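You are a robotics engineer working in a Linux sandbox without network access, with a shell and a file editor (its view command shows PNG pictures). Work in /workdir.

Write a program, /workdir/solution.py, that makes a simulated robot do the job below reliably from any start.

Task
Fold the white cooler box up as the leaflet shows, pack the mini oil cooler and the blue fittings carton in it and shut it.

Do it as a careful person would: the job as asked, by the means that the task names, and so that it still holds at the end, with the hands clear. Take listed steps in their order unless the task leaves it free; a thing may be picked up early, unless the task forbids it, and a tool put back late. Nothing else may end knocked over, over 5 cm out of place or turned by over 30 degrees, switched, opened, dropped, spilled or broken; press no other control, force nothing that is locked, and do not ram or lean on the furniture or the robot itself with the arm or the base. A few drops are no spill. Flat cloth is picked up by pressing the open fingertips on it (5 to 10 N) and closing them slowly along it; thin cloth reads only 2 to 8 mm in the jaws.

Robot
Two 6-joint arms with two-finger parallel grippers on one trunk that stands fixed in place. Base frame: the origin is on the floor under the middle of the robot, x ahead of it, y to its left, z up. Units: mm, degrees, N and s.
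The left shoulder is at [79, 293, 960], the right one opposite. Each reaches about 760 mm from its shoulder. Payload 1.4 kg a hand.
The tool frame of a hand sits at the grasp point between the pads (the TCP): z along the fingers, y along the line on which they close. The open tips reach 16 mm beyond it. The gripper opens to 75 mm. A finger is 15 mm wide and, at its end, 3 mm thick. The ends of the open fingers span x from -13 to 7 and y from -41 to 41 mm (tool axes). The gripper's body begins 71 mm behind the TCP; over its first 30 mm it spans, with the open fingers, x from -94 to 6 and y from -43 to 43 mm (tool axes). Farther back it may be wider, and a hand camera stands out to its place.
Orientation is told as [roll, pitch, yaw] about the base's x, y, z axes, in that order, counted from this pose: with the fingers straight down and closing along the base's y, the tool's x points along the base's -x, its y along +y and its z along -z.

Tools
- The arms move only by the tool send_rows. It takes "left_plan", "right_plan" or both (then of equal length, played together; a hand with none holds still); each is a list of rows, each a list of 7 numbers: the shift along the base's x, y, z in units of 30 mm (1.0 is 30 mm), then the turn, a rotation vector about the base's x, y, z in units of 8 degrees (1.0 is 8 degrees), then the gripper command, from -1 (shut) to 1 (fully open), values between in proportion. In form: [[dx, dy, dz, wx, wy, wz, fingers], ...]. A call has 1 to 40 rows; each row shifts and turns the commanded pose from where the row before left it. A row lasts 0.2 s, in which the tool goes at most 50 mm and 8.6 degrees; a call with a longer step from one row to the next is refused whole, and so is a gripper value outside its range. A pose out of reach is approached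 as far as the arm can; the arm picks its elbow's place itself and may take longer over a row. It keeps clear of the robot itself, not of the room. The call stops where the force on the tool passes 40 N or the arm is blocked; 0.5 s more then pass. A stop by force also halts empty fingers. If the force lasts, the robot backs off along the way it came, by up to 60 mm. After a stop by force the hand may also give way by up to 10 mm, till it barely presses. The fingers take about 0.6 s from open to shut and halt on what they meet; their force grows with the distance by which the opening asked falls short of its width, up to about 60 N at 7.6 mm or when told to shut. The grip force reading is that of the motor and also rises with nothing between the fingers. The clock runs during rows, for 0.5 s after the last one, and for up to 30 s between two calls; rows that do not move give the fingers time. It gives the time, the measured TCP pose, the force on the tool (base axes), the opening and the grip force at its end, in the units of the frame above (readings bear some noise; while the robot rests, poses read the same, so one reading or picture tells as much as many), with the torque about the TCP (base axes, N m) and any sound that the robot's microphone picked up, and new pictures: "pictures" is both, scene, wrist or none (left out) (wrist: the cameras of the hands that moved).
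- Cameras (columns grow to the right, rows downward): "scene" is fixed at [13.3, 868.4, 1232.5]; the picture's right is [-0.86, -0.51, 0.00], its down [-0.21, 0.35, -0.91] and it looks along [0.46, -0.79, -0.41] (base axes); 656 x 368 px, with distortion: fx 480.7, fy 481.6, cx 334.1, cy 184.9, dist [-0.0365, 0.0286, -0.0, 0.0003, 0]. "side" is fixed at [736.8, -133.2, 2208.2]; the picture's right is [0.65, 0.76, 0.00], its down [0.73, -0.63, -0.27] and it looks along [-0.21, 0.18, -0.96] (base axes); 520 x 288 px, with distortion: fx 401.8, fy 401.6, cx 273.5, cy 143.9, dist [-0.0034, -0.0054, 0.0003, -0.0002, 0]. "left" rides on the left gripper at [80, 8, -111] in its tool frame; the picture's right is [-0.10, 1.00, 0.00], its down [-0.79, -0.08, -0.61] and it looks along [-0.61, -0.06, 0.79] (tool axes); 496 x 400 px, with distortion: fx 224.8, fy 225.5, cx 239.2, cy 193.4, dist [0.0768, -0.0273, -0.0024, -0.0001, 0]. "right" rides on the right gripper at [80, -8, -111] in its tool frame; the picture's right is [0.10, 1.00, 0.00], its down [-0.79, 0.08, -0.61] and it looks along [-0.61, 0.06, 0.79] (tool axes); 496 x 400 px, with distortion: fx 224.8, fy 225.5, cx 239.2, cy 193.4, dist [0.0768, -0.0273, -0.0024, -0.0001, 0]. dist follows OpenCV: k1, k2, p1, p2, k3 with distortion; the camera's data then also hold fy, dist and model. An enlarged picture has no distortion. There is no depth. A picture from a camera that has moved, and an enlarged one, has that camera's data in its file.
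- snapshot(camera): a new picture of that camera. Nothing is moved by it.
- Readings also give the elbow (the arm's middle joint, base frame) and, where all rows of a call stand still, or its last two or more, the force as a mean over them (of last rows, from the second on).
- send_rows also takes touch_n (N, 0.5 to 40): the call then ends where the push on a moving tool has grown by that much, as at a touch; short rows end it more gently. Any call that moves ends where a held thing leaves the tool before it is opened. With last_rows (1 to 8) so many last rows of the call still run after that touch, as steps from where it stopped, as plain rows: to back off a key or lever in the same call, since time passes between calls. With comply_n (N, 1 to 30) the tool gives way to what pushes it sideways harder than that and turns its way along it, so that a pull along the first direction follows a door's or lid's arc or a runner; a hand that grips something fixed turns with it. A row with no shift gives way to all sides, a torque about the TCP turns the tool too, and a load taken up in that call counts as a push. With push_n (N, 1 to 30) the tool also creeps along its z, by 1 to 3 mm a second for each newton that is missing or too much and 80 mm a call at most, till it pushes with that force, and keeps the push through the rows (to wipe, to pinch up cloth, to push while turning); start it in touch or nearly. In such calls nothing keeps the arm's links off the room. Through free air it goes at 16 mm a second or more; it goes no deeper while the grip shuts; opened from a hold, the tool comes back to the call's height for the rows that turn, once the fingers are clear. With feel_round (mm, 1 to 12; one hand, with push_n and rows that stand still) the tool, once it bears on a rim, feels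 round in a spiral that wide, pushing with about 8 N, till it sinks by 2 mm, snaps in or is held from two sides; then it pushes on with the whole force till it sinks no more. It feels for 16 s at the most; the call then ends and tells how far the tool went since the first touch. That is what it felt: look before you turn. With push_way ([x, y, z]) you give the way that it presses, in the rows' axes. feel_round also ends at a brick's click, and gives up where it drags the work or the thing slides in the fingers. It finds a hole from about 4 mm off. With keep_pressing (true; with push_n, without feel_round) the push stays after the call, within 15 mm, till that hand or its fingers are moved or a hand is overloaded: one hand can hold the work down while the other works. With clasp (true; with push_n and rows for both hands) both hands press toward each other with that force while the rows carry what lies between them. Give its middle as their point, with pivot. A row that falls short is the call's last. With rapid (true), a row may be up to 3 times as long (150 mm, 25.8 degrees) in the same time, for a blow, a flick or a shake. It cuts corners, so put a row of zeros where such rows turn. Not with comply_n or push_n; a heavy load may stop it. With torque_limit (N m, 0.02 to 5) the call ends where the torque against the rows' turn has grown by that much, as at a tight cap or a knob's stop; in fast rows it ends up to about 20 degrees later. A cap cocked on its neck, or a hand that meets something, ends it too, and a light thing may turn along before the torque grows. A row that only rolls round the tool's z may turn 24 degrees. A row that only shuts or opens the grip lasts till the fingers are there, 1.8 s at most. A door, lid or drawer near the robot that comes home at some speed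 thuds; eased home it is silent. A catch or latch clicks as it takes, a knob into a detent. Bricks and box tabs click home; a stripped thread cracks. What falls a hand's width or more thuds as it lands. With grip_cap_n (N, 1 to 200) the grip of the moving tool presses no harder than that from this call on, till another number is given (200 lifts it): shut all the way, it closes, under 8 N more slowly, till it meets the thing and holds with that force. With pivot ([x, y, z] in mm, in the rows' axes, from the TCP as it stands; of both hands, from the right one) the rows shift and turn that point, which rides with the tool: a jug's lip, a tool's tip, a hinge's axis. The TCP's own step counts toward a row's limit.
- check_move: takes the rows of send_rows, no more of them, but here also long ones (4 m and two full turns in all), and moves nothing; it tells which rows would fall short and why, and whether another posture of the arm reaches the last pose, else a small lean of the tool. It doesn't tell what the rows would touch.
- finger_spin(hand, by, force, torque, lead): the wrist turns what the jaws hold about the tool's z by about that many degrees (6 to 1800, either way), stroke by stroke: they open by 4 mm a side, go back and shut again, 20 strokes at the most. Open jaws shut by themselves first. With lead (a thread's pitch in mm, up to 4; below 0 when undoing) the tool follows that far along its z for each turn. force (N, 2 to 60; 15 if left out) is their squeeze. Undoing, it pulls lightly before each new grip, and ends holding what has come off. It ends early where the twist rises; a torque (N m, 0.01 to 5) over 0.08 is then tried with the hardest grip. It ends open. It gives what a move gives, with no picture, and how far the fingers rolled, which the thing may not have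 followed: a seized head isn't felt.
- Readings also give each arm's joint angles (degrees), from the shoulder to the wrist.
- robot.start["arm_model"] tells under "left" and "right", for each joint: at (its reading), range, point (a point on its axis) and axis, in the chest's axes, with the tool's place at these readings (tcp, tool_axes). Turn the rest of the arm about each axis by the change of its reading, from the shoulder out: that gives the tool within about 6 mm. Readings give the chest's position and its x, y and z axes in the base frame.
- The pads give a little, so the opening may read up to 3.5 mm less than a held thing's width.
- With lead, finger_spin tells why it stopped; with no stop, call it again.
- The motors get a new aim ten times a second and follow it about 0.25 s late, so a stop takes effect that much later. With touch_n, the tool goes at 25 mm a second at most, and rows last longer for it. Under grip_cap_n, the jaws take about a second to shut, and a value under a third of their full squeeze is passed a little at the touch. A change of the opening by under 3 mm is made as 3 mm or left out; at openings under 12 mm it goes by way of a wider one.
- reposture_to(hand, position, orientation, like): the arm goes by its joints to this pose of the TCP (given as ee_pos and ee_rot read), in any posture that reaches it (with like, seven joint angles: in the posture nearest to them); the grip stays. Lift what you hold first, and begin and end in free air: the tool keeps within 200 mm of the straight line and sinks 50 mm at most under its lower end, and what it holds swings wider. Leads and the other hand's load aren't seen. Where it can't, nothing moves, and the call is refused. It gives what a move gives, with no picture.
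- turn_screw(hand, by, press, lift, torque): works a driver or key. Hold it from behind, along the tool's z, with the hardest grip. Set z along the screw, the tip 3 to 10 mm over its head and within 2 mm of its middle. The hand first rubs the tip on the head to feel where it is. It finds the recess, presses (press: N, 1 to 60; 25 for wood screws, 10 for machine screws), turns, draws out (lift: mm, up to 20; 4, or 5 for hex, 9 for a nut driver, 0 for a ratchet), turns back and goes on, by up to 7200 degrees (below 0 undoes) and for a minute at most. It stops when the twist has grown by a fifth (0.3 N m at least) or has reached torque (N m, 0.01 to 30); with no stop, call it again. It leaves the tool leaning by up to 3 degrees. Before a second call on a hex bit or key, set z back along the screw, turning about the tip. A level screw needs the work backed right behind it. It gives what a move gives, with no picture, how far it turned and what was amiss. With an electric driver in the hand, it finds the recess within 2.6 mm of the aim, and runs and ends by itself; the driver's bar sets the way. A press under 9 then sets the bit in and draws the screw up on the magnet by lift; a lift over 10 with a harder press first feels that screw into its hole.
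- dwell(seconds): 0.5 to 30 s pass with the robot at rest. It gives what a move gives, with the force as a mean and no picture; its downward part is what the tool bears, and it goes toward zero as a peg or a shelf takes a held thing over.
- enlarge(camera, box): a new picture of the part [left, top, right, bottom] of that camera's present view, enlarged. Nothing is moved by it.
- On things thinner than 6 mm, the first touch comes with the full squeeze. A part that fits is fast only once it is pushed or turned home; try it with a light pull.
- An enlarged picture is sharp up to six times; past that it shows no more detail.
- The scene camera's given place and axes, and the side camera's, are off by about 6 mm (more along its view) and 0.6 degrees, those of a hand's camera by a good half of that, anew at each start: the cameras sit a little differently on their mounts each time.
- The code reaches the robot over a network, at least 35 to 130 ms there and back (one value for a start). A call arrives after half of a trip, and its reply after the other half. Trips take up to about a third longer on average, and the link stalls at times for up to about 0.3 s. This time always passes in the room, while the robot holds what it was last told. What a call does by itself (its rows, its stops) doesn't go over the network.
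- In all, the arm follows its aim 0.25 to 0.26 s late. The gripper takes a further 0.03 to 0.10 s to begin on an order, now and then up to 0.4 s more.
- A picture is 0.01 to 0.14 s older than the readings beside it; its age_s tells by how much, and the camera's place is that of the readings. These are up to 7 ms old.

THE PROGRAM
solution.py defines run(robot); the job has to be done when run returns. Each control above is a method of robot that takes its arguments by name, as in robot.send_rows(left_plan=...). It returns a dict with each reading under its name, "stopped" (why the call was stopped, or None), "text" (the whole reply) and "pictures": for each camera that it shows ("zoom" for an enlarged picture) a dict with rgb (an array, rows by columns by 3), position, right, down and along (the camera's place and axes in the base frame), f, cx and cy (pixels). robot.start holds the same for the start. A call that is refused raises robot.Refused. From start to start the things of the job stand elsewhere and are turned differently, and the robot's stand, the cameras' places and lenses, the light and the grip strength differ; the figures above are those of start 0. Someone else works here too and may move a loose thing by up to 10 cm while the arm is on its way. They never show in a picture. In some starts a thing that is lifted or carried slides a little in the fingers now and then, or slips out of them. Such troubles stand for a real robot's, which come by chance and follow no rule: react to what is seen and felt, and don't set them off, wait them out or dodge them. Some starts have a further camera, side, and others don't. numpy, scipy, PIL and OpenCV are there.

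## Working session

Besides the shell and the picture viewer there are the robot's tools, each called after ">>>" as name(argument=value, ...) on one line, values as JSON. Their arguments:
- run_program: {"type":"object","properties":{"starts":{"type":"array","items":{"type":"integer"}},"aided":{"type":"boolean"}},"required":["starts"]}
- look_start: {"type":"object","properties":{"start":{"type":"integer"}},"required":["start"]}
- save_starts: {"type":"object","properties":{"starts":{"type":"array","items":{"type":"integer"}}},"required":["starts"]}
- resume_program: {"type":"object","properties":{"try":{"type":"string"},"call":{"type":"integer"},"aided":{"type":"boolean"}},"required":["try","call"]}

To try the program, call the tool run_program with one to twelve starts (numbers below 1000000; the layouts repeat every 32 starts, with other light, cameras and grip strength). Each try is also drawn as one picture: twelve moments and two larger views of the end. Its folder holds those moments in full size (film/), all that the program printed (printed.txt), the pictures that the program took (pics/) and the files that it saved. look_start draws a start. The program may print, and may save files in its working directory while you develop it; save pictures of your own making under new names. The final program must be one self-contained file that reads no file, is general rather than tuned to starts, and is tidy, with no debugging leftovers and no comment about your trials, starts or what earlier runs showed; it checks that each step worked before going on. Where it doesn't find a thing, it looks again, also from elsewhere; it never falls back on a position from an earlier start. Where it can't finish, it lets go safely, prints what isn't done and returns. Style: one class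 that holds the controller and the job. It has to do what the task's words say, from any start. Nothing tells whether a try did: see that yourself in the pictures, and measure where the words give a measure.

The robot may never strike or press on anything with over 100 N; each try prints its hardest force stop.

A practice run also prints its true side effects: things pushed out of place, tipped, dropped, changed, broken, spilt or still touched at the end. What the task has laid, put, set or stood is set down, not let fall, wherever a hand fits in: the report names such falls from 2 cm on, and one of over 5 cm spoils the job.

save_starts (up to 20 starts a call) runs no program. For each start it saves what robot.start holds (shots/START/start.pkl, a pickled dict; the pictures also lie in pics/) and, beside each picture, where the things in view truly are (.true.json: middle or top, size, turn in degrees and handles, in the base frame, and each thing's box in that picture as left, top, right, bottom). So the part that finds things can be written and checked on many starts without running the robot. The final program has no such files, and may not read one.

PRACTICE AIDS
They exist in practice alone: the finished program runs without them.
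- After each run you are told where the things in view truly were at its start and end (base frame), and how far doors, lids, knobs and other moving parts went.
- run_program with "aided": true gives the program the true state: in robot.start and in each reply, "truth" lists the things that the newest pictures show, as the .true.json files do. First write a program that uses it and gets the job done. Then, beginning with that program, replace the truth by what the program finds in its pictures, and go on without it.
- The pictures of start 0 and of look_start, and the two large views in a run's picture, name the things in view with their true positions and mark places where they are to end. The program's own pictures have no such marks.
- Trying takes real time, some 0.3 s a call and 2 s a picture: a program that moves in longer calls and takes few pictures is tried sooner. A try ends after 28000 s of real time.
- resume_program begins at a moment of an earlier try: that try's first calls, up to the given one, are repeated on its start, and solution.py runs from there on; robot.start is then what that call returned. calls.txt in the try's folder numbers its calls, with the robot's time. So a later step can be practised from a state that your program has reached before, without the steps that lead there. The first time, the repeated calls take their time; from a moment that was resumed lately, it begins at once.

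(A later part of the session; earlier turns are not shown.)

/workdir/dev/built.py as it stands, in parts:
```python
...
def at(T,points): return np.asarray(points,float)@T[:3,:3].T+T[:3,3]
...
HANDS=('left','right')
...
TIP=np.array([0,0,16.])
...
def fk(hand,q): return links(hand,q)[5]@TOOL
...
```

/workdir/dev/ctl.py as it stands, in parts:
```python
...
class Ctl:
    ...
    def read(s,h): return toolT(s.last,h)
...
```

```bash
cd /workdir && cat src/h_job.py dev/dv.py; cat solution.py
```

```text
    # ---- Keeping track

    def look(s,*hands,search=(120,40)):
        """Takes a picture with each of these hands; gives the pictures, each of which tells whether it shows the box."""
        views=[s.picture(hand) for hand in hands]
        for view in views: view.found=s.fit(view,*search)
        return views
    def lookouts(s):
        """Takes the open hands to one lookout after another."""
        for poses in LOOKOUTS: s.rise(); s.goto({h:s.hover(h,Key(poses[h],width=75)) for h in HANDS}); yield
    def survey(s):
        """Finds the blank, the goods and the free part of the table."""
        views,unfitted=[],HANDS
        for _ in s.lookouts():
            unfitted=[hand for hand in unfitted if not s.fit_fingers(hand)]
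            for hand in HANDS: views+=s.look(hand,search=(120,40) if any(view.found for view in views) else(280,180))
        if not any(view.found for view in views): raise Unfinished('find the blank')
        for view in views: view.eye=s.eye(view,s.state)
        for name in SIZE:
            if not s.spot(name,views,380): raise Unfinished('find the '+name)
        s.chart(views)
    def check(s,*hands,goods=()):
        """Makes sure that the box, or else these goods, are still to be seen near where they were."""
        views=s.look(*hands,search=(0,0) if goods else(120,40))
        if not(all(s.spot(name,views,12) or s.spot(name,views,120) for name in goods) if goods else any(view.found for view in views)):
            s.missing.update(goods); raise Trouble('something is not where it was')
    def review(s):
        """Looks, from the lookouts too if need be, until it is known where things are and how the flaps stand."""
        s.rise(); found=False
        for i,_ in enumerate(itertools.chain([None],s.lookouts())):
            views=s.look(*(h for h in HANDS if i or norm((s.key[h].T-PARK[h])[:2,3])>5)); found|=any(view.found for view in views)
            s.missing={name for name in s.missing if not(s.spot(name,views,15) or s.spot(name,views,380 if i else 120))}
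            if found and not s.missing and not s.unsure(): return
        if s.missing or not found: raise Unfinished('find the '+(min(s.missing) if found else 'box'))
    def until(s,what,done,step,places=None,tries=8):
        """Repeats a step until what it is for is seen to be done. Where it has no room, the box is brought to another place."""
        for _ in range(tries):
            if done(): return
            try: step()
            except NoRoom:
                if places: s.bring(places); continue
            except Trouble: s.let_go()
            s.review()
        if not done(): raise Unfinished(what)

    # ---- Making room

    def swept(s,*stops):
        """The cells of the chart that the box covers on its way through these poses."""
        parts=[cloud(s.folds,[name]) for name in PANELS]; poses=[between(a,b,t) for a,b in zip((s.box,*stops),stops) for t in np.linspace(0,1,7)]
        return footprint(*(at(T,part) for T in poses for part in parts))
    def in_the_way(s,name,area): return not s.packed(name) and(footprint(outline_of(name,s.goods[name]))&area).any()
    def route(s,places):
        """The best of these places for the box, the stops on a way there that keeps off the furniture, and the room that this takes."""
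        best=(np.inf,)
        for place,detour in itertools.product(places,((0,0,0),(-45,0,0),(-45,-45,0),(0,-45,0))):
            goal=lying(*place); stops=[shift(detour)@between(s.box,goal,.5)]*any(detour)+[goal]; swept=s.swept(*stops); area=grown(swept,6)
            cost=np.dot(apart(s.box@MIDDLE,goal@MIDDLE),(1,3))+2*norm(detour)+400*s.tried[place]+150*sum(s.in_the_way(name,area) for name in SIZE)
            cost+=5*(grown(swept,4)&s.blocked).sum()+50*(swept&s.blocked).sum()
            if cost<best[0]: best=(cost,place,stops,area)
        return best
    def park(s,name,area):
        """Puts one of the goods down on the table, off an area of the chart."""
        others=footprint(*(outline_of(n,T) for n,T in s.goods.items() if n!=name)); rated=[]
        free=~(area|grown(s.blocked|others,6))&(CHART[...,:2]>s.edges+10).all(2); distance=cv2.distanceTransform(free.astype('u1'),cv2.DIST_L2,3)*CELL
        for x,y,yaw in itertools.product(range(300,660,20),range(-340,200,20),range(-60,120,30)):
            goal=lying(x,y,yaw,TABLE); cells=((at(goal,rim(rectangle(*SIZE[name][:2]),30))-CHART[0,0])/CELL).round().astype(int); room=distance[cells[:,0],cells[:,1]].min()
            reach=goal[:3,3]-SHOULDER['right']
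            if room>0: rated.append((.3*max(norm(reach[:2]),450)+.05*abs(reach@goal[:3,1])+.05*apart(goal,s.goods[name])[0]-min(room,40),goal))
        if not rated: raise NoRoom
        goals=[goal for _,goal in sorted(rated,key=itemgetter(0))[:80:4]]
        for goal in goals:
            with suppress(NoRoom): return s.shift(name,goal)
        s.drag(name,90*unit((goals[0]-s.goods[name])[:3,3]+(1e-6,0,0)))
    def advance(s,goal):
        """Takes the box as far towards a goal as one hold allows."""
        flat=s.is_flat(); parts=1+int(np.divide(apart(s.box@MIDDLE,goal@MIDDLE),(170,42)).max()) if flat else 1
        for more in(1,2,4):
            with suppress(NoRoom): return(s.slide if flat else s.carry)(between(s.box,goal,1/parts/more))
        raise NoRoom
    def is_flat(s): return max(s.folds['RS'],s.folds['LS'])<60
    def lies_at(s,goal): return np.less(apart(s.box@MIDDLE,goal@MIDDLE),(24,6) if s.is_flat() else(12,3.5)).all()
    def bring(s,places):
        _,place,stops,area=s.route(places); s.tried[place]+=1
        for name in SIZE: s.until('move the %s aside'%name,lambda:not s.in_the_way(name,area),partial(s.park,name,area))
        for stop in stops: s.until('move the box',partial(s.lies_at,stop),partial(s.advance,stop),tries=9)

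    # ---- The job

    def stand(s,name,least,places):
        s.until('fold the flap '+name,lambda:s.folds[name]>=least,lambda:s.nip(name) if s.folds[name]<15.5 else s.turn(name),places)
    def fold_front(s):
        inner=s.folds['WT']+s.folds['IW']
        if s.folds['FW']+inner<15.5: s.nip('IW')
        elif s.folds['FW']<20 or inner<40: s.hoist()
        else: s.roll()
    def pack(s,name):
        try: s.shift(name,s.box@BERTH[name])
        except NoRoom: s.park(name,grown(s.swept(s.box),6))
    def packed(s,name):
        """Whether one of the goods lies within the walls, with room for the lid's flaps round it."""
        outline=outline_of(name,inv(s.box)@s.goods[name])
        return s.folds['FW']>80 and(abs(outline[:,:2]-(0,3))<(80,56)).all()
    def is_shut(s): return s.folds['BW']+s.folds['LID']>175
    def work(s):
        s.survey()
        for name in sorted(FOR_SIDE,key=lambda name:s.route(FOR_SIDE[name])[0]): s.bring(FOR_SIDE[name]); s.stand(name,78,FOR_SIDE[name])
        s.bring(FOR_FRONT)
        for name in('RF','LF','LB','RB'): s.until('fold the ear '+name,lambda:s.folds[name]>=70,partial(s.ear,name),FOR_FRONT)
        s.until('lock the front wall',lambda:s.clicks>=2,s.fold_front,FOR_FRONT,tries=12)
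        for name in SIZE: s.until('pack the '+name,partial(s.packed,name),partial(s.pack,name),tries=8)
        s.bring(FOR_WINGS)
        for name,least in(('RW',87),('LW',87),('TK',42)): s.stand(name,least,FOR_WINGS)
        s.bring(FOR_LID)
        s.until('shut the lid',s.is_shut,lambda:s.lift() if s.folds['BW']<15 else s.shut(),FOR_LID)
        s.goto({h:Key(PARK[h],width=75) for h in HANDS})
def run(robot):
    job=Job(robot)
    try: job.work()
    except(Trouble,Unfinished,robot.Refused) as why: job.let_go(); print('Not done: could not',why)
"""dev subclass of the built Job: logging, comparison with the truth, resume"""
import sys,pickle,copy,time,os,traceback
import built
from built import *
np.set_printoptions(precision=1,suppress=True,linewidth=200)
SHORT={'left side':'LS','right side':'RS','left front ear':'LF','right front ear':'RF','left back ear':'LB','right back ear':'RB','front wall':'FW','wall top':'WT','inner wall':'IW','back wall':'BW','lid':'LID','left lid wing':'LW','right lid wing':'RW','lid flap':'TK'}
PV={'LS':(-91.5,0),'RS':(91.5,0),'FW':(0,-71.6),'BW':(0,71.5)}
SKIP=('jl','robot','views','snaps','trace','skip','rescue','stop','t0')
def fmt(v): return ','.join('%.0f'%x for x in v)
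class Dev(Job):
    friction=False; rescue=True; skip=0; stop=999
    def __init__(s,robot,resume=None):
        s.views=[]; s.jl=[]; s.snaps={}; s.trace=[]; s.t0=time.time()
        if resume:
            s.__dict__.update(pickle.load(open('/workdir/runs/%s/snaps.pkl'%resume[0],'rb'))[resume[1]]); s.robot=robot; s.skip=s.index; s.index=0; s.depth=0; s.line=''
            return
        s.n=0; s.tf={}; s.tb=None; s.tg={}; s.line=''; s.index=0; s.depth=0; s.tilt=0; super().__init__(robot); s.truth(robot.start)
    def truth(s,r):
        T={}
        for t in r.get('truth',[]):
            n=t['name']
            if n in SIZE: s.tg[n]=np.r_[t['centre'],t['yaw'],t.get('tilt',0)]
            elif n=='white cooler box': T['']=t
            elif 'now' in t:
                k=SHORT.get(n.replace('white cooler box','').strip(' :,-()').replace("'s ",''))
                if k: T[k]=t; s.tf[k]=t['now']
        if '' in T:
            c=T['']['centre']; s.tb=np.r_[c[:2],T['']['yaw']]; s.tilt=T[''].get('tilt',0); A=np.array([(0,0)]+[PV[n] for n in PV if n in T],float); B=np.array([c[:2]]+[T[n]['pivot'][:2] for n in PV if n in T],float)
            if len(A)>2:
                z=((B-B.mean(0))@[1,1j]*np.conj((A-A.mean(0))@[1,1j])).sum(); z/=abs(z); o=B.mean(0)@[1,1j]-z*(A.mean(0)@[1,1j]); s.tb=np.array([o.real,o.imag,np.degrees(np.angle(z))])
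    def call(s,name,**k):
        r=super().call(name,**k); s.n+=1; s.truth(r)
        if r.get('heard'): s.say('HEARD(%s)'%r['heard'])
        if r.get('stopped'): s.say('STOP%d(%s)'%(s.n,r['stopped'][:50]))
        if name=='send_rows':
            for h in HANDS:
                if h+'_plan' in k: s.jl.append((s.n,h,ik(h,s.commanded[h]),s.joints_for(h,s.key[h].T),s.joints(h),s.lag[h].copy(),s.key[h].force,s.miss(h)))
            B=inv(lying(*s.tb)) if s.tb is not None else np.eye(4)
            s.trace.append('%d t%.0f '%(s.n,r['time'])+' '.join('%s want %s at %s F%s w%.1f'%(h[0],fmt(at(inv(s.box)@s.key[h].T,s.key[h].contact)),fmt(at(inv(s.box)@s.true_pose(h),s.key[h].contact)),fmt(-B[:3,:3]@r[h+'_wrist_force']),r[h+'_width']) for h in HANDS if h+'_plan' in k)
                +' | '+' '.join('%s%.0f'%kv for kv in s.tf.items() if abs(kv[1]-s.__dict__.setdefault('shown',{}).get(kv[0],0))>.9)+' B%s t%s'%(fmt(s.tb) if s.tb is not None else'',s.tilt)); s.shown=dict(s.tf)
        return r
    def say(s,t): s.line+=' '+t
    def flush(s):
        if s.line: print(s.line.strip()[:230],flush=True); s.trace.append('## '+s.line)
        s.line=''
    def fit(s,view,*search):
        rec=dict(n=s.n,view=view,search=search,state=s.state.copy(),cov=s.covariance.copy(),card=dict(s.card),goods=dict(s.goods),tf=dict(s.tf),tb=s.tb,tg=dict(s.tg),last={k:v for k,v in s.last.items() if k not in('pictures','truth','arm_model')},mounts=s.mounts)
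        ok=super().fit(view,*search); met=s.align(view,s.state,s.unsure(),(2.5,))[2]; rec.update(view=None,name=view.name,camera=view.camera,after=s.state.copy(),ok=ok); s.views.append(rec)
        s.say('%s%d%s'%(view.name[0],met*99.9,'' if ok else'!')); return ok
    def choose(s,options,*a,**k):
        r=super().choose(options,*a,**k); m=r[1]; s.say('%s%s:%s(%s)'%(m.func.__name__[:-5],''.join(x[:3] for x in m.args if isinstance(x,str)),r[0][0].upper(),','.join(map(str,m.keywords.values())))); return r
    def slide(s,goal): super().slide(goal); s.say('slid to %s'%fmt(planar(goal)))
    def let_go(s): s.say('TROUBLE(%s)'%str(sys.exc_info()[1])[:40]); super().let_go()
    def compare(s):
        if s.tb is None: return
        e=s.state[BOX]-s.tb; e[2]=(e[2]+180)%360-180; was=s.__dict__.get('told',{}); s.told=dict(s.tf); bad={}
        s.say('B%s e%s'%(fmt(s.tb),fmt(e)))
        for n,a in s.tf.items():
            d=s.folds[n]-a
            if abs(a-was.get(n,0))>3 or abs(d)>5: s.say('%s%.0f%+.0f%s'%(n,a,d,'?'*(n in s.unsure())))
            if abs(d)>7 or n in s.unsure(): bad[n]=a
        if s.rescue and(bad or norm(e[:2])>30):
            st=s.state.copy(); s.say('RESCUE')
            if norm(e[:2])>30: st[BOX]=s.tb; s.doubt(BOX,(10,10,3))
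            for n,a in bad.items(): st[FOLD[n]]=a; s.covariance[FOLD[n]]=s.covariance[:,FOLD[n]]=0; s.doubt(FOLD[n],2)
            s.believe(st)
    def spot(s,name,views,radius):
        ok=super().spot(name,views,radius)
        if ok and name in s.tg:
            g=s.tg[name]; e=planar(inv(lying(g[0],g[1],g[3]))@lying(*s.tb)@inv(s.box)@s.goods[name]); e[2]=(e[2]+90)%180-90; s.say('%s@%s e%s'%(name[:4],fmt(g),fmt(e)))
        elif not ok: s.say('%s!%d'%(name[:4],radius))
        return ok
    def fit_fingers(s,hand): ok=super().fit_fingers(hand); s.say('ff%s%d'%(hand[0],ok)); return ok
    def snap(s):
        s.snaps[s.n]=copy.deepcopy({k:v for k,v in s.__dict__.items() if k not in SKIP}); s.snaps[s.n]['last'].pop('pictures',None); s.say('[%d t%.0f]'%(s.n,s.last['time']))
    def review(s):
        try: super().review()
        except Unfinished:
            s.say('LOST')
            if not s.rescue: raise
            for n in s.missing: g=s.tg[n]; s.goods[n]=lying(g[0],g[1],g[3],g[2]-13)
            s.missing=set()
        s.compare(); s.snap(); s.flush()
        if s.last['time']>s.stop: raise Unfinished('stop')
    def top(s,f,*a,**k):
        if s.depth==0:
            s.index+=1
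            if s.index<s.skip: return
        s.depth+=1
        try: f(*a,**k)
        finally: s.depth-=1
    def survey(s):
        def f(): Job.survey(s); s.probe(); s.say('edges %s'%fmt(s.edges)); s.compare(); s.index+=1; s.snap(); s.index-=1; s.flush()
        s.top(f)
    def probe(s):
        if not s.friction: return
        out=[]
        def goq(Q,n=2):
            P={}
            for h,q in Q.items():
                T=fk(h,q); was=s.commanded[h]; s.commanded[h]=T; P[h+'_plan']=[(np.r_[(T[:3,3]-was[:3,3])/30/n,rotvec(T[:3,:3]@was[:3,:3].T)/8/n,1]).tolist()]*n
            s.call('send_rows',**P)
        for x,y,lean in((330,200,5),(480,160,30)):
            P={h:np.array([x,SIDE[h]*y,850.]) for h in HANDS}; s.goto({h:Key(pose(P[h],leaning(h,P[h],lean)),width=75) for h in HANDS}); Q={h:ik(h,s.commanded[h]) for h in HANDS}; w=np.array([1,1,-1,1,1,1])
            for a in(3,0,None,-3,0,None,.3,.6,.3,0,-.3,-.6,-.9,-1.2,-1.5):
                if a is None: s.call('dwell',seconds=2)
                else: goq({h:Q[h]+a*w for h in HANDS})
                out.append((x,a,{h:(s.joints(h)-Q[h])*w for h in HANDS}))
        pickle.dump(out,open('probe.pkl','wb'))
    def bring(s,places):
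        if s.depth==0 and s.index+1==s.skip:
            for p in places: s.tried[p]=0
        s.top(super().bring,places)
    def until(s,*a,**k): s.top(super().until,*a,**k)
    def route(s,places): r=super().route(places); s.say('>%s%s'%(fmt(r[1]),'+via'*(len(r[2])-1))); return r
    def save(s):
        s.flush(); pickle.dump(s.jl,open('jl.pkl','wb')); pickle.dump(s.views,open('views.pkl','wb')); pickle.dump(s.snaps,open('snaps.pkl','wb')); open('trace.txt','w').write('\n'.join(s.trace)+'\n')
        open('steps.txt','w').write('\n'.join(t[3:] for t in s.trace if t.startswith('##'))+'\n')
def go(robot,resume=None,cls=Dev,**options):
    s=cls(robot,resume); s.__dict__.update(options); out=sys.stdout; sys.stdout=open(os.devnull,'w')
    try: s.work(); s.say('DONE')
    except(Trouble,Unfinished) as e: s.say('UNFINISHED %r'%e)
    except Exception: s.say('CRASH'); s.trace.append('## '+traceback.format_exc())
    finally: last=s.line; s.save(); sys.stdout=out; print(last[-60:],'t%.0f real %.0f'%(s.last['time'],time.time()-s.t0))
import sys; sys.path.insert(0,'/workdir/dev')
from dv import *
def run(robot): go(robot,stop=1000,friction=True)
```

```bash
cd /workdir && grep -n "def " dev/job.py | cut -c1-140 | head -70; ls dev; for s in 10 1 2 5; do echo == $s; sed -E 's/ [lr](9[0-9]|8[0-9])\b//g; s/ e-?[0-9]+,-?[0-9]+,-?[0-9]+//g' runs/067_start$s/steps.txt | tail -n 14 | cut -c1-200; done
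```

```text
10:def mirror(P): return [(-x,y) for x,y in P[::-1]]
11:def both(P): return P+mirror(P)
18:def panel(n,ang):
21:def rim(P,step):
24:def cloud(ang,names=SHAPE): return np.vstack([ap(panel(n,ang),RIM[n]) for n in names])
25:def cs(a): return np.cos(np.radians(a)),np.sin(np.radians(a))
26:def lerp(A,B,s): return TF(rv(logR(B[:3,:3]@A[:3,:3].T)*s)@A[:3,:3],A[:3,3]*(1-s)+B[:3,3]*s)
27:def frame(z,x):
29:def pose(p,R,off=TIP): return TF(R,np.asarray(p,float)-R@off)
30:def dist(A,B): return np.sqrt(np.maximum((A*A).sum(1)[:,None]+(B*B).sum(1)-2*A@B.T,0))
31:def corner(R,d):
33:def leaning(h,p,lean,roll=0,swing=0):
37:def leading(R,n,depth):
43:def spheres(h,q,w):
47:def gap(A,B): return (dist(A[:,:3],B[:,:3])-A[:,None,3]-B[:,3]).min()
48:def off_platform(S): return (np.hypot(np.maximum(S[:,0]-160,0),np.maximum(S[:,2]-845,0))-S[:,3]).min()
50:def skin(w):
54:def loaded(h,q,off,F,M=Z3): return q+np.degrees(jac(h,q,off).T@np.r_[F,M]/KJ)
55:def bearable(h,k,press):
61:def slack(q): return min((q-LO).min(),(HI-q).min(),q[2]-18)
62:def above(h,T,dz):
73:    def __init__(s,T,F=Z3,w=0,off=TIP,rows=1,M=Z3,shut=False): s.T,s.F,s.w,s.off,s.rows,s.M,s.shut=T,np.array(F,float),w,np.array(off,flo
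75:    def but(s,**kw): return Key(**{**s.__dict__,'rows':1,**kw})
76:def between(a,b,t): return Key(lerp(a.T,b.T,t),a.F+(b.F-a.F)*t,a.w+(b.w-a.w)*t,a.off+(b.off-a.off)*t,1,a.M+(b.M-a.M)*t,b.shut)
77:def touch_down(k): return [k.but(T=TF(None,UP*14)@k.T,F=Z3,M=Z3),k.but(F=-1.5*UP,M=Z3,rows=4),k.but(rows=3)]
78:def room(h,keys):
91:    def __init__(s,robot):
95:    def call(s,name,**kw):
97:    def P(s,p): return ap(s.B,p)
98:    def V(s,v): return s.B[:3,:3]@np.asarray(v,float)
99:    def tip(s,h): return ap(inv(s.B)@s.true(h),s.key[h].off)
101:    def command(s,h,k):
108:    def anchor(s,*hands):
112:    def recover(s):
120:    def play(s,plans,**kw):
132:    def rows(s,h,keys,step=30.):
138:    def move(s,h,*keys,**kw):
144:    def exerted(s,h):
147:    def settle(s,h,tol=1.5,tries=2):
152:    def rise(s,*hands,z=75):
160:    def sweep(s,start,goal):
172:    def goto(s,goal):
185:    def holds(s,h,spots,press,obstacles):
196:    def pins(s,spots,press,sweeps,h):
201:    def slant(s,lam,b,spin):
204:    def ramps(s,h):
211:    def team(s,options,holders,until=None):
234:    def slide(s,goal,press=14):
237:        def keys(h,p):
263:    def hinge(s,name,a=0):
267:    def obstacles(s,skip=()):
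269:    def clear(s,keys,obstacles,least=9):
274:    def solo(s,options,skip=()):
284:    def approach(s,h,k):
287:    def nips(s,name,L,g,along,press,tops=(50,42,34)):
288:        def make(a,b,sg,top):
290:            def key(phi,w,press=0,side=0,outer=0,up=0,**kw):
298:    def turns(s,name,L,start,over,along):
301:        def make(a,b,sg,skew):
303:            def key(th,w,r=L-depth,out=0,press=0,hand=None,**kw):
311:    def nip(s,name,L,g=6,along=(0,),press=22,squeeze=13,skip=(),tops=(50,42,34)):
316:    def turn(s,name,L,over,along=(0,),dwell=6):
322:    def flattens(s,name,along,g=45):
325:        def make(a,b,sg):
327:            def key(tip,press=0,outer=0,up=0,**kw):
335:    def flatten(s,name,along=(0,20,-20)):
340:    def ears(s,name,full=152):
342:        def make(b,sg,gain,over):
343:            def key(th,w,at=None,upright=88,depth=15,**kw):
351:    def ear(s,name):
__pycache__
aid.py
base.py
blk.py
build.py
built.py
cal.pkl
ctl.py
dry.py
dry2.py
dv.py
e1.py
e2.py
ed.py
fold.py
geo.py
job.py
lay.py
lg.py
m1.png
m2.png
map.py
map2.py
map3.py
map4.py
map5.py
model.pkl
mont.py
ortho.png
ortho.py
t1.py
t2.py
t3.py
t3b.py
t4.py
t5.py
t6.py
t7.py
t8.py
v1.py
== 10
 earRB:L(0,1,0,152) l71 l73 B351,49,3 RB86+0 [222 t340]
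 nipIW:L(23,0,1,34) B351,49,3 IW5+3 [236 t358]
 nipIW:R(23,0,1,34) r74 B351,46,3 [247 t374]
 nipIW:L(23,-7,1,34) l0! TROUBLE(something is not where it was) B351,46,3 [250 t378]
 nipIW:R(23,-7,1,34) B351,44,3 IW11+2 [260 t393]
 nipIW:R(23,7,1,34) B352,42,3 RF88-4 IW16+1 [272 t408]
 hoistIW:R(-22,-12,1,28,122) B352,43,3 IW51+2 WT4-2 FW27+0 [294 t447]
 roll:R(20,0,-1) l78 r67 l61 B356,59,5 IW36-10 WT1+14 FW51-3 RESCUE [321 t485]
 hoistIW:R(-22,-12,1,15,122) B356,59,5 IW54+0 FW28+1 [344 t536]
 roll:R(0,25,-1) r55 STOP372(stopped in row 3 (right hand): the held thing left) TROUBLE(stopped in row 3 (right hand): the held ) B361,59,4 IW60-14 WT1+19 FW47-7 RESCUE [377 t579]
 roll:R(-20,25,-1) l61 r75 STOP406(stopped in row 3 (left hand): the force on the too) TROUBLE(stopped in row 3 (left hand): the force ) B360,46,5 IW80-13 WT3+14 RESCUE [411 t625]
 roll:R(0,0,-1) l59 r53 STOP440(stopped in row 2 (left hand): the force on the too) TROUBLE(stopped in row 2 (left hand): the force ) l64 r48 B364,25,3 IW82-32 WT9+12 FW52-50 RESCUE [445 t673]
 roll:R(-20,0,-1) l62 r55 l68 r23! B365,25,4 IW83+7 WT32-4 FW52-52 RESCUE [477 t718]
 UNFINISHED Unfinished('lock the front wall')
== 1
 earRB:L(0,1,0,152) l65 l72 B346,50,3 RB88+0 [263 t408]
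 nipIW:R(23,0,1,34) r0! B352,53,1 IW8-1 [275 t425]
 nipIW:L(23,-7,1,34) l52 B352,51,2 IW14+0 [288 t443]
 nipIW:R(23,-7,1,34) B351,48,2 IW19-1 [300 t460]
 hoistIW:R(22,-37,1,15,122) l63 r78 TROUBLE(right hand out of reach, approached as f) l74 B351,54,1 IW48+1 FW33+0 [320 t493]
 roll:R(20,0,-1) r71 r63 STOP338(stopped in row 3 (right hand): the held thing left) TROUBLE(stopped in row 3 (right hand): the held ) l19! B349,89,1 IW40+2 WT1+22 FW47-12 RESCUE [343 t522]
 roll:R(20,12,-1) r68 STOP372(stopped in row 3 (right hand): the held thing left) TROUBLE(stopped in row 3 (right hand): the held ) l15! r0! r63 B345,89,1 LS75-0 IW27-9 WT1+11 FW54-2 RS76-0 RESCUE [38
 hoistIW:R(0,-30,1,15,122) r74 B346,89,1 IW49+0 FW35+0 [399 t620]
 roll:R(0,12,-1) r73 l7! r7! r74 B334,77,0 LS83-1 IW69-16 WT1+18 FW50-3 RS83-0 RESCUE [435 t665]
 roll:R(0,0,-1) l76 r68 l64 r60 l60 r23! r72 B317,12,-9 IW74-68 WT18-7 RESCUE [473 t738]
 roll:R(20,25,1) l66 r79 STOP492(stopped in row 8 (right hand): the force on the to) TROUBLE(stopped in row 8 (right hand): the force) l69 r77 l78 r71 B328,14,0 IW74+38 WT19+14 FW38+1 RESCUE [500 t790
 roll:R(20,-12,-1) l55 r56 STOP520(stopped in row 8 (right hand): the held thing left) TROUBLE(stopped in row 8 (right hand): the held ) r45! B331,28,2 WT18+6 FW50-25 RESCUE [525 t827]
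 roll:R(0,25,-1) l67 r75 STOP547(stopped in row 8 (right hand): the force on the to) TROUBLE(stopped in row 8 (right hand): the force) r24! B332,45,2 WT18+6 FW52-26 RESCUE [552 t865]
 UNFINISHED Unfinished('lock the front wall')
== 2
 earRB:L(0,1,0,152) l50 l34 r67 B355,41,1 RB87+0 [279 t423]
 nipIW:L(23,0,1,34) l65 B356,41,1 [293 t440]
 nipIW:R(23,0,1,34) B356,39,1 IW8+0 [306 t459]
 nipIW:L(23,-7,1,34) B355,43,1 IW13+0 [319 t477]
 nipIW:R(23,-7,1,34) B355,40,1 IW18+0 [331 t494]
 hoistIW:R(-22,-12,1,15,122) l77 B355,40,2 FW25+0 IW54+1 [349 t531]
 roll:R(20,0,-1) r75 r63 STOP363(stopped in row 3 (right hand): the held thing left) TROUBLE(stopped in row 3 (right hand): the held ) l30! B352,70,3 FW42-2 WT-1+13 IW41-10 RESCUE [368 t555]
 roll:R(20,12,-1) r79 r68 STOP384(stopped in row 1 (right hand): the held thing left) TROUBLE(stopped in row 1 (right hand): the held ) STOP385(stopped in row 1 (right hand): the held thing left) l19!
 roll:R(0,12,-1) r75 r55 STOP405(stopped in row 2 (right hand): the held thing left) TROUBLE(stopped in row 2 (right hand): the held ) l12! r79 B347,133,4 LS79-0 LB82+1 FW51-11 WT-1+22 RESCUE [410 t62
 hoistIW:R(22,-37,1,15,122) r78 B348,132,4 FW30+0 IW52+0 [432 t668]
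 roll:R(20,25,-1) r78 r70 l1! r43 l72 r41 B350,118,2 LS84-1 FW51-2 WT1+18 IW70-17 RESCUE [465 t716]
 roll:R(-20,25,-1) l57 r77 B349,112,2 FW40-1 WT1+14 IW70-12 RESCUE [495 t765]
 roll:R(-20,12,-1) l1! r14! TROUBLE(something is not where it was) l1! r14! l2! r10! l8! r0! l7! r56 B347,91,2 IW62+8 RESCUE [510 t790]
 UNFINISHED Unfinished('lock the front wall')
== 5
 earRB:L(0,1,0,152) l66 l50 B366,20,5 RB87+0 [293 t448]
 nipIW:R(23,0,1,34) STOP302(stopped in row 5 (right hand): the force on the to) TROUBLE(stopped in row 5 (right hand): the force) B365,20,4 [305 t464]
 nipIW:R(23,-7,1,34) r70 B365,19,5 IW8-0 [319 t481]
 nipIW:R(23,7,1,34) B365,17,4 IW17-1 [331 t496]
 hoistIW:R(0,0,1,15,122) l78 B365,17,5 FW28+0 IW52-3 [352 t538]
 roll:R(20,0,-1) l75 r73 r64 STOP368(stopped in row 2 (right hand): the held thing left) TROUBLE(stopped in row 2 (right hand): the held ) r75 B362,47,5 FW38-1 WT-1+18 IW41-19 RESCUE [373 t564]
 roll:R(0,0,-1) r72 r48 STOP390(stopped in row 2 (right hand): the held thing left) TROUBLE(stopped in row 2 (right hand): the held ) r73 B360,81,6 WT1+14 IW42-14 RESCUE [395 t600]
 roll:R(20,12,-1) l77 r79 r69 STOP412(stopped in row 3 (right hand): the held thing left) TROUBLE(stopped in row 3 (right hand): the held ) l7! B356,114,7 FW46-2 WT-1+12 IW38-21 RESCUE [417 t634]
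 hoistIW:R(22,-37,1,15,122) r77 B356,113,7 FW32+1 IW52+1 [440 t683]
 roll:R(-20,25,-1) r79 r48 l79 B356,114,7 LS68-0 FW57+0 RS67-0 IW32+0 [470 t721]
 hoistIW:R(0,-30,1,15,122) r73 B356,115,7 FW35+0 IW43+1 [493 t769]
 roll:R(0,12,-1) r71 STOP506(stopped in row 2 (right hand): the held thing left) TROUBLE(stopped in row 2 (right hand): the held ) r78 B346,132,5 FW53+3 WT-1+5 IW33-8 RESCUE [511 t792]
 hoistIW:R(22,-30,1,15,122) l73 r73 TROUBLE(things have moved) B346,132,5 FW48+3 [517 t810]
 UNFINISHED Unfinished('lock the front wall')
```

```bash
cd /workdir && sed -n 351,400p dev/job.py | cut -c1-260; echo; awk '$1>=294&&$1<=322' runs/067_start10/trace.txt | cut -c1-190; echo; awk '$1>=326&&$1<=343' runs/067_start1/trace.txt | cut -c1-190
```

```text
    def ear(s,name):
        spots=[(0,0),(50,0),(-50,0),(0,185),(0,-94),(50,185),(-50,185),(0,94),(0,265)]
        h,make=s.team(s.ears(name),partial(s.pins,spots,12,[cloud({**s.ang,name:b},[name]) for b in(45,90,150)]))
        K=make(); s.move(h,K[0]); s.settle(h); s.move(h,K[1]); s.move(h,*K[2:8],grip_cap_n=30); s.call('dwell',seconds=4)
        s.move(h,*K[8:],grip_cap_n=200); s.look(h); s.show('turned',h)
    def rolls(s):
        def make(a,b,sg):
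            _,u,e=s.hinge('FW')
            def key(p,n,lam,w,F,**kw):
                c,sn=cs(lam); R=frame(-u*sn-UP*c+e*np.tan(np.radians(b)),sg*e); y=-np.sign(R[:,1]@u)
                return Key(pose(p,R,off:=(corner(R,-UP)[0],y*(w/2+1.5+np.clip(4*y*R[:,1]@n,-1.5,1.5)),16)),F,w,off,**kw)
            def face(th,top,inner,r):
                T=s.B@panel('IW',{'FW':th,'WT':top,'IW':inner}); return ap(T,(a,-123.5-r,-1.5)),T[:3,2]
            def push(th,top,inner,r,f,lam=38,out=None,hold=0):
                p,n=face(th,top,inner,r); w=0 if out is None else((s.P((a,-73.1-out,0))-p)@u)/cs(lam)[0]
                return key(p,n,lam,w,n*f-u*hold,rows=2)
            low=lambda y,z,**kw:key(s.P((a,y,z)),-u,38,0,Z3,**kw)
            astride=lambda y,z,lam,f:key(s.P((a,y,z)),u,lam,y+75,-f*UP-2*u,rows=4)
            return [low(-176,6),low(-159,6,rows=4),push(8,7,29,33,2),push(28,12,38,30,2.5),push(58,12,38,27,2.5),push(88,11,36,25,3),
                    push(91,11,55,25,5,25,9),push(91,11,79,26,6,15,7,1.5),astride(-43,40,10,11),astride(-47,24,4,10),astride(-47,22,0,4).but(shut=True,rows=6)]
        return [(abs(a)*.05+abs(b)*.15,h,partial(make,a,b,sg)) for h in H for a in(0,20,-20) for b in(0,12,-12,25,-25) for sg in(1,-1)]
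    def roll(s):
        spots=[(0,30),(40,30),(-40,30),(0,10)]
        h,make=s.team(s.rolls(),partial(s.pins,spots,22,[cloud({**s.ang,'FW':90,'WT':b},['FW','IW']) for b in(0,45,90)]))
        K=make(); s.note(make.args); s.move(h,K[0]); s.settle(h)
        for k in K[1:]:
            s.move(h,k)
            if K.index(k) in(4,5,6,7): s.settle(h,4,1)
            s.show('%s'%ap(inv(s.B)@k.T,k.off)[1:].round(),h)
        s.move(h,K[-1].but(shut=True,rows=5),grip_cap_n=30); s.show('shut',h)
    def carries(s,goal):
        mid=TF(None,(0,55,0)); Bs=[lerp(s.B@mid,goal@mid,t)@inv(mid) for t in np.linspace(0,1,5)]
        def make(side,a,b,sg):
            way=HINGE[side][2][0]; T=panel(side,s.ang); R=T[:3,:3]@frame((-way,np.tan(np.radians(b)),0),(0,sg,0))
            key=lambda B,w,depth=18,**kw:Key(B@pose(ap(T,(way*(136.5-depth),a,0)),R),w=w,**kw)
            return [key(Bs[0],26,-14),key(Bs[0],26,rows=3),key(Bs[0],3,rows=5,shut=True),*[key(B,3,F=-1.5*UP,shut=True,rows=2) for B in Bs[1:]],key(goal,22,rows=2),key(goal,22,-14)]
        return [(abs(b)*.1+abs(a-20)*.05,h,partial(make,side,a,b,sg)) for h in H for side in('RS','LS') for a in(20,-25,0) for b in(0,15,-15,30,-30) for sg in(1,-1)]
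    def carry(s,goal):
        best=s.solo(s.carries(goal),list(HINGE))
        if best is None: raise Trouble('no posture to move the box')
        _,h,make=best; s.note('carry',h,make.args); K=make(); s.approach(h,K[0]); s.move(h,K[0]); s.settle(h)
        s.move(h,K[1]); s.move(h,*K[2:7],grip_cap_n=30); s.settle(h,3,1); s.move(h,*K[7:],grip_cap_n=200); s.B=goal; s.look(h); s.show('carried',h)
    def shifts(s,name,goal):
        """a thing is taken by its long sides and set down at the goal, either way round"""
        at=s.goods[name]; size=GOODS[name]
        def make(b,sg,end):
            G=TF(frame((np.tan(np.radians(b)),0,-1),(sg,0,0)))@TF(None,-TIP); G=TF(None,(0,0,9))@G; to=goal@TF(rv(UP*end)); wide=size[1]+24
            key=lambda T,z,w,**kw:Key(TF(None,UP*z)@T@G,w=w,**kw); held=dict(w=size[1],shut=True)
            return [key(at,36,wide),key(at,0,wide,rows=4),key(at,0,rows=5,**held),key(at,75,rows=3,**held),key(to,75,**held),key(to,52,**held),
                    key(to,4,rows=5,**held),key(to,0,F=-2*UP,rows=3,**held),key(to,0,size[1]+7,rows=2),key(to,50,size[1]+7,rows=4)]

295 t455 l want 0,30,89 at 1,30,92 F2,-1,-0 w0.0 r want 20,-118,44 at 26,-117,51 F0,0,0 w58.5 |  B352,43,3 t0
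298 t457 l want 0,30,16 at -2,30,18 F1,-0,-2 w0.0 |  B352,43,3 t0
299 t457 l want 0,30,16 at -5,31,12 F1,-0,0 w0.0 |  B352,43,3 t0
300 t458 l want 0,30,16 at -3,30,12 F-1,-0,1 w0.0 |  B352,43,3 t0
301 t460 l want 0,30,2 at -2,36,-2 F0,1,-18 w0.0 |  B352,43,3 t0
302 t461 l want 0,30,2 at -2,37,-2 F1,2,-19 w0.0 r want 20,-118,18 at 22,-117,21 F0,1,-1 w58.5 |  B352,43,3 t0
303 t462 r want 20,-118,18 at 21,-117,19 F-0,0,-1 w58.5 |  B352,43,3 t0
305 t463 l want -0,30,2 at -2,37,-2 F1,1,-20 w0.0 r want 20,-118,18 at 20,-118,18 F1,1,-1 w58.5 |  B352,43,3 t0
306 t466 l want -0,30,2 at -2,35,-2 F1,-0,-19 w0.0 r want 20,-86,36 at 20,-84,34 F0,3,4 w50.0 | IW54 WT2 FW67 B352,43,3 t0
307 t467 l want -0,30,2 at -3,35,-1 F1,-3,-20 w0.0 r want 20,-73,38 at 19,-88,31 F2,9,-4 w45.6 | IW71 WT-1 FW57 B352,43,3 t0
308 t468 r want 20,-73,38 at 20,-86,32 F3,13,-5 w46.1 | IW68 FW59 B352,43,3 t0
309 t469 l want -0,30,2 at -3,35,-1 F0,-2,-20 w0.0 r want 20,-73,38 at 19,-77,36 F2,8,-2 w43.9 | IW72 WT-4 FW70 B352,43,3 t0
310 t470 r want 20,-73,38 at 19,-77,36 F2,8,0 w43.9 |  B352,43,3 t0
311 t471 l want -0,30,2 at -3,35,-1 F1,-1,-20 w0.0 r want 20,-73,38 at 19,-71,37 F1,5,-3 w43.7 | WT-2 FW77 B352,43,3 t0
312 t473 l want -0,30,2 at -3,35,-2 F0,-2,-21 w0.0 r want 20,-47,24 at 15,-50,11 F1,4,-2 w28.7 | IW49 WT2 FW76 B352,43,3 t0
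313 t475 l want -0,30,2 at -3,35,-2 F2,-1,-20 w0.0 r want 20,-65,22 at 16,-62,18 F2,3,0 w4.4 | RF90 IW16 WT-7 FW90 LF90 B352,43,4 t0
314 t477 l want -0,30,2 at -3,35,-1 F-0,-3,-20 w0.0 r want 20,-66,21 at 16,-63,18 F7,9,-4 w4.8 | IW14 WT2 B352,43,4 t0
315 t478 l want -0,30,2 at -2,35,-2 F2,-4,-22 w0.0 r want 20,-67,21 at 16,-64,18 F4,9,-3 w6.1 | IW16 WT6 LF91 B353,43,4 t0
316 t480 l want -0,30,2 at -2,35,-1 F2,-3,-23 w0.0 r want 20,-68,20 at 17,-64,18 F6,12,-3 w7.8 | IW18 WT10 LF93 B353,44,4 t1
317 t481 l want -0,30,2 at -2,36,-2 F3,-1,-21 w0.0 r want 20,-66,21 at 17,-62,19 F-1,4,0 w4.4 | RF90 IW14 WT-1 LF90 B353,44,4 t0
318 t483 l want -0,30,2 at -2,37,-2 F1,-1,-20 w0.0 r want 20,-66,21 at 18,-59,21 F-0,1,1 w29.9 | RF88 IW30 WT-0 FW81 LF88 B353,44,4 t0
319 t485 l want -0,30,86 at 7,28,87 F0,-0,1 w0.0 r want 20,-66,89 at 25,-55,98 F-0,1,1 w29.8 | IW36 WT1 FW51 B356,59,5 t0
322 t505 l want -4,14,103 at 2,13,106 F-0,-0,0 w0.0 r want 12,-82,107 at 17,-73,115 F2,1,0 w29.8 |  B356,59,5 t0

326 t504 l want 0,30,15 at -4,34,6 F-1,0,0 w0.0 |  B351,54,1 t0
327 t506 l want 0,30,1 at -1,33,-0 F4,-5,-25 w0.0 |  B351,54,1 t0
328 t507 l want 0,30,1 at -1,34,-1 F2,-4,-23 w0.0 r want 20,-116,23 at 16,-114,19 F0,0,-1 w58.3 |  B351,54,1 t0
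329 t508 r want 20,-116,23 at 17,-116,18 F-0,1,-0 w58.3 |  B351,53,1 t0
330 t509 r want 20,-116,23 at 18,-116,18 F0,-1,1 w58.3 |  B351,53,1 t0
332 t510 l want -0,30,1 at -1,34,-1 F3,-4,-26 w0.0 r want 20,-116,22 at 18,-116,18 F1,0,-1 w58.3 |  B351,53,1 t0
333 t511 r want 20,-116,22 at 18,-116,18 F-0,0,1 w58.3 |  B351,53,1 t0
334 t512 r want 20,-116,22 at 19,-116,21 F-2,1,1 w58.3 |  B351,53,1 t0
335 t514 l want -0,30,1 at -2,34,-1 F2,-5,-24 w0.0 r want 20,-86,36 at 24,-85,46 F2,3,3 w50.8 | FW71 B351,53,1 t0
336 t515 l want -0,30,1 at -1,33,-1 F2,-4,-23 w0.0 r want 20,-73,38 at 25,-70,52 F4,5,-2 w44.6 | LF90 IW28 WT-1 FW90 RF90 B351,53,1 t0
337 t516 r want 20,-73,38 at 25,-69,51 F2,7,-5 w44.6 | LF95 RF95 B351,53,1 t0
338 t518 l want -0,30,1 at 3,26,7 F0,0,-0 w0.0 r want 20,-73,38 at 24,-68,59 F0,1,0 w35.3 | LF89 IW39 WT1 FW54 RF89 B349,86,1 t0
339 t520 l want -2,43,34 at -6,50,26 F-1,1,0 w0.0 | LF88 FW52 RF87 B349,88,2 t0
340 t522 r want 24,-63,97 at 25,-61,95 F-1,-1,0 w47.2 | FW47 B349,89,1 t0
341 t522 l want -2,43,90 at -1,49,85 F-1,1,1 w0.0 |  B349,89,1 t0
```

```bash
cd /workdir && ls runs/067_start10 runs/067_start10/pics | tail -n 40 | tr '\n' ' '; ls runs/053_start10 runs/052_start10 runs/051_start10 runs/050_start10| tr '\n' ' '
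```

```text
390_left.json 390_left.png 391_right.json 391_right.png 399_right.json 399_right.png 421_left.json 421_left.png 422_right.json 422_right.png 425_left.json 425_left.png 426_right.json 426_right.png 435_right.json 435_right.png 457_left.json 457_left.png 458_right.json 458_right.png 461_left.json 461_left.png 462_right.json 462_right.png 470_right.json 470_right.png 492_left.json 492_left.png 493_right.json 493_right.png 496_left.json 496_left.png 497_right.json 497_right.png 506_right.json 506_right.png 525_left.json 525_left.png 526_right.json 526_right.png runs/050_start10: calls.txt film film.png log.pkl pics printed.txt solution.py  runs/051_start10: calls.txt film film.png log.pkl pics printed.txt solution.py  runs/052_start10: calls.txt film film.png log.pkl printed.txt solution.py  runs/053_start10: calls.txt film film.png log.pkl pics printed.txt solution.py 
```

```bash
cd /workdir && cat > dev/e3.py <<'E'
import pickle,sys,numpy as np
sys.path.insert(0,'dev')
from built import *
np.set_printoptions(precision=2,suppress=True,linewidth=200)
for st in (10,1,2,5):
    jl=pickle.load(open('runs/067_start%d/jl.pkl'%st,'rb'))
    calls=open('runs/067_start%d/calls.txt'%st).read().split('\n')
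    if st==10: print(calls[60][:300]); print(jl[40])
    for h in HANDS:
        R=[r for r in jl if r[1]==h and not r[6].any() and r[0]>55 and r[0]<300 and r[3] is not None]
        # free air records: tip high
        R=[r for r in R if at(fk(h,r[4]),TIP)[2]>760]
        d=np.array([r[2]-r[4] for r in R]); lag=np.array([r[5] for r in R]); short=np.array([r[3]-r[4] for r in R]); miss=np.array([r[7] for r in R])
        print(st,h,len(R),'short rms',np.sqrt((short**2).mean(0)),'miss rms',np.sqrt((miss**2).mean(0)),'corr F',(short*lag).sum(0)/(lag*lag).sum(0))
E
OMP_NUM_THREADS=1 python3 dev/e3.py
```

```text
61 78.0 s send_rows
(35, 'left', array([ 18.27,  24.43, 105.32,  21.45,  90.57,  -0.52]), array([ 18.32,  24.06, 105.33,  22.  ,  90.21,  -1.19]), array([ 18.28,  26.  , 103.8 ,  22.69,  90.86,  -0.46]), array([-1.  ,  1.  , -1.  , -1.  ,  0.61,  1.  ]), array([0., 0., 0.]), array([-3.05, -0.92,  7.1 ]))
10 left 45 short rms [0.29 0.89 1.22 0.85 0.52 0.47] miss rms [3.66 2.   3.9 ] corr F [-0.03 -0.27 -0.02 -0.19 -0.19  0.02]
10 right 76 short rms [0.26 0.56 1.33 1.27 0.41 0.34] miss rms [2.75 2.   3.89] corr F [ 0.01 -0.04 -0.21 -0.21  0.1   0.05]
1 left 58 short rms [0.3  0.78 1.5  1.25 0.54 0.28] miss rms [2.9  1.95 3.58] corr F [-0.02 -0.22 -0.42 -0.1  -0.23 -0.02]
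1 right 70 short rms [0.27 0.35 0.64 0.55 0.33 0.38] miss rms [2.62 1.6  2.5 ] corr F [-0.06  0.   -0.18 -0.11 -0.03 -0.  ]
2 left 65 short rms [0.3  0.93 2.15 1.88 0.63 0.36] miss rms [2.76 2.25 5.08] corr F [-0.06 -0.1  -0.49 -0.09 -0.11  0.05]
2 right 80 short rms [0.26 0.52 0.91 0.85 0.62 0.45] miss rms [3.29 2.45 4.58] corr F [-0.03 -0.14 -0.2  -0.2  -0.32 -0.22]
5 left 41 short rms [0.15 0.36 0.65 0.49 0.36 0.42] miss rms [2.21 1.46 1.94] corr F [ 0.   -0.01 -0.25 -0.19  0.02 -0.18]
5 right 95 short rms [0.23 0.57 1.53 1.69 0.55 0.37] miss rms [1.88 1.33 5.22] corr F [ 0.01 -0.09 -0.24 -0.25  0.06 -0.04]
```

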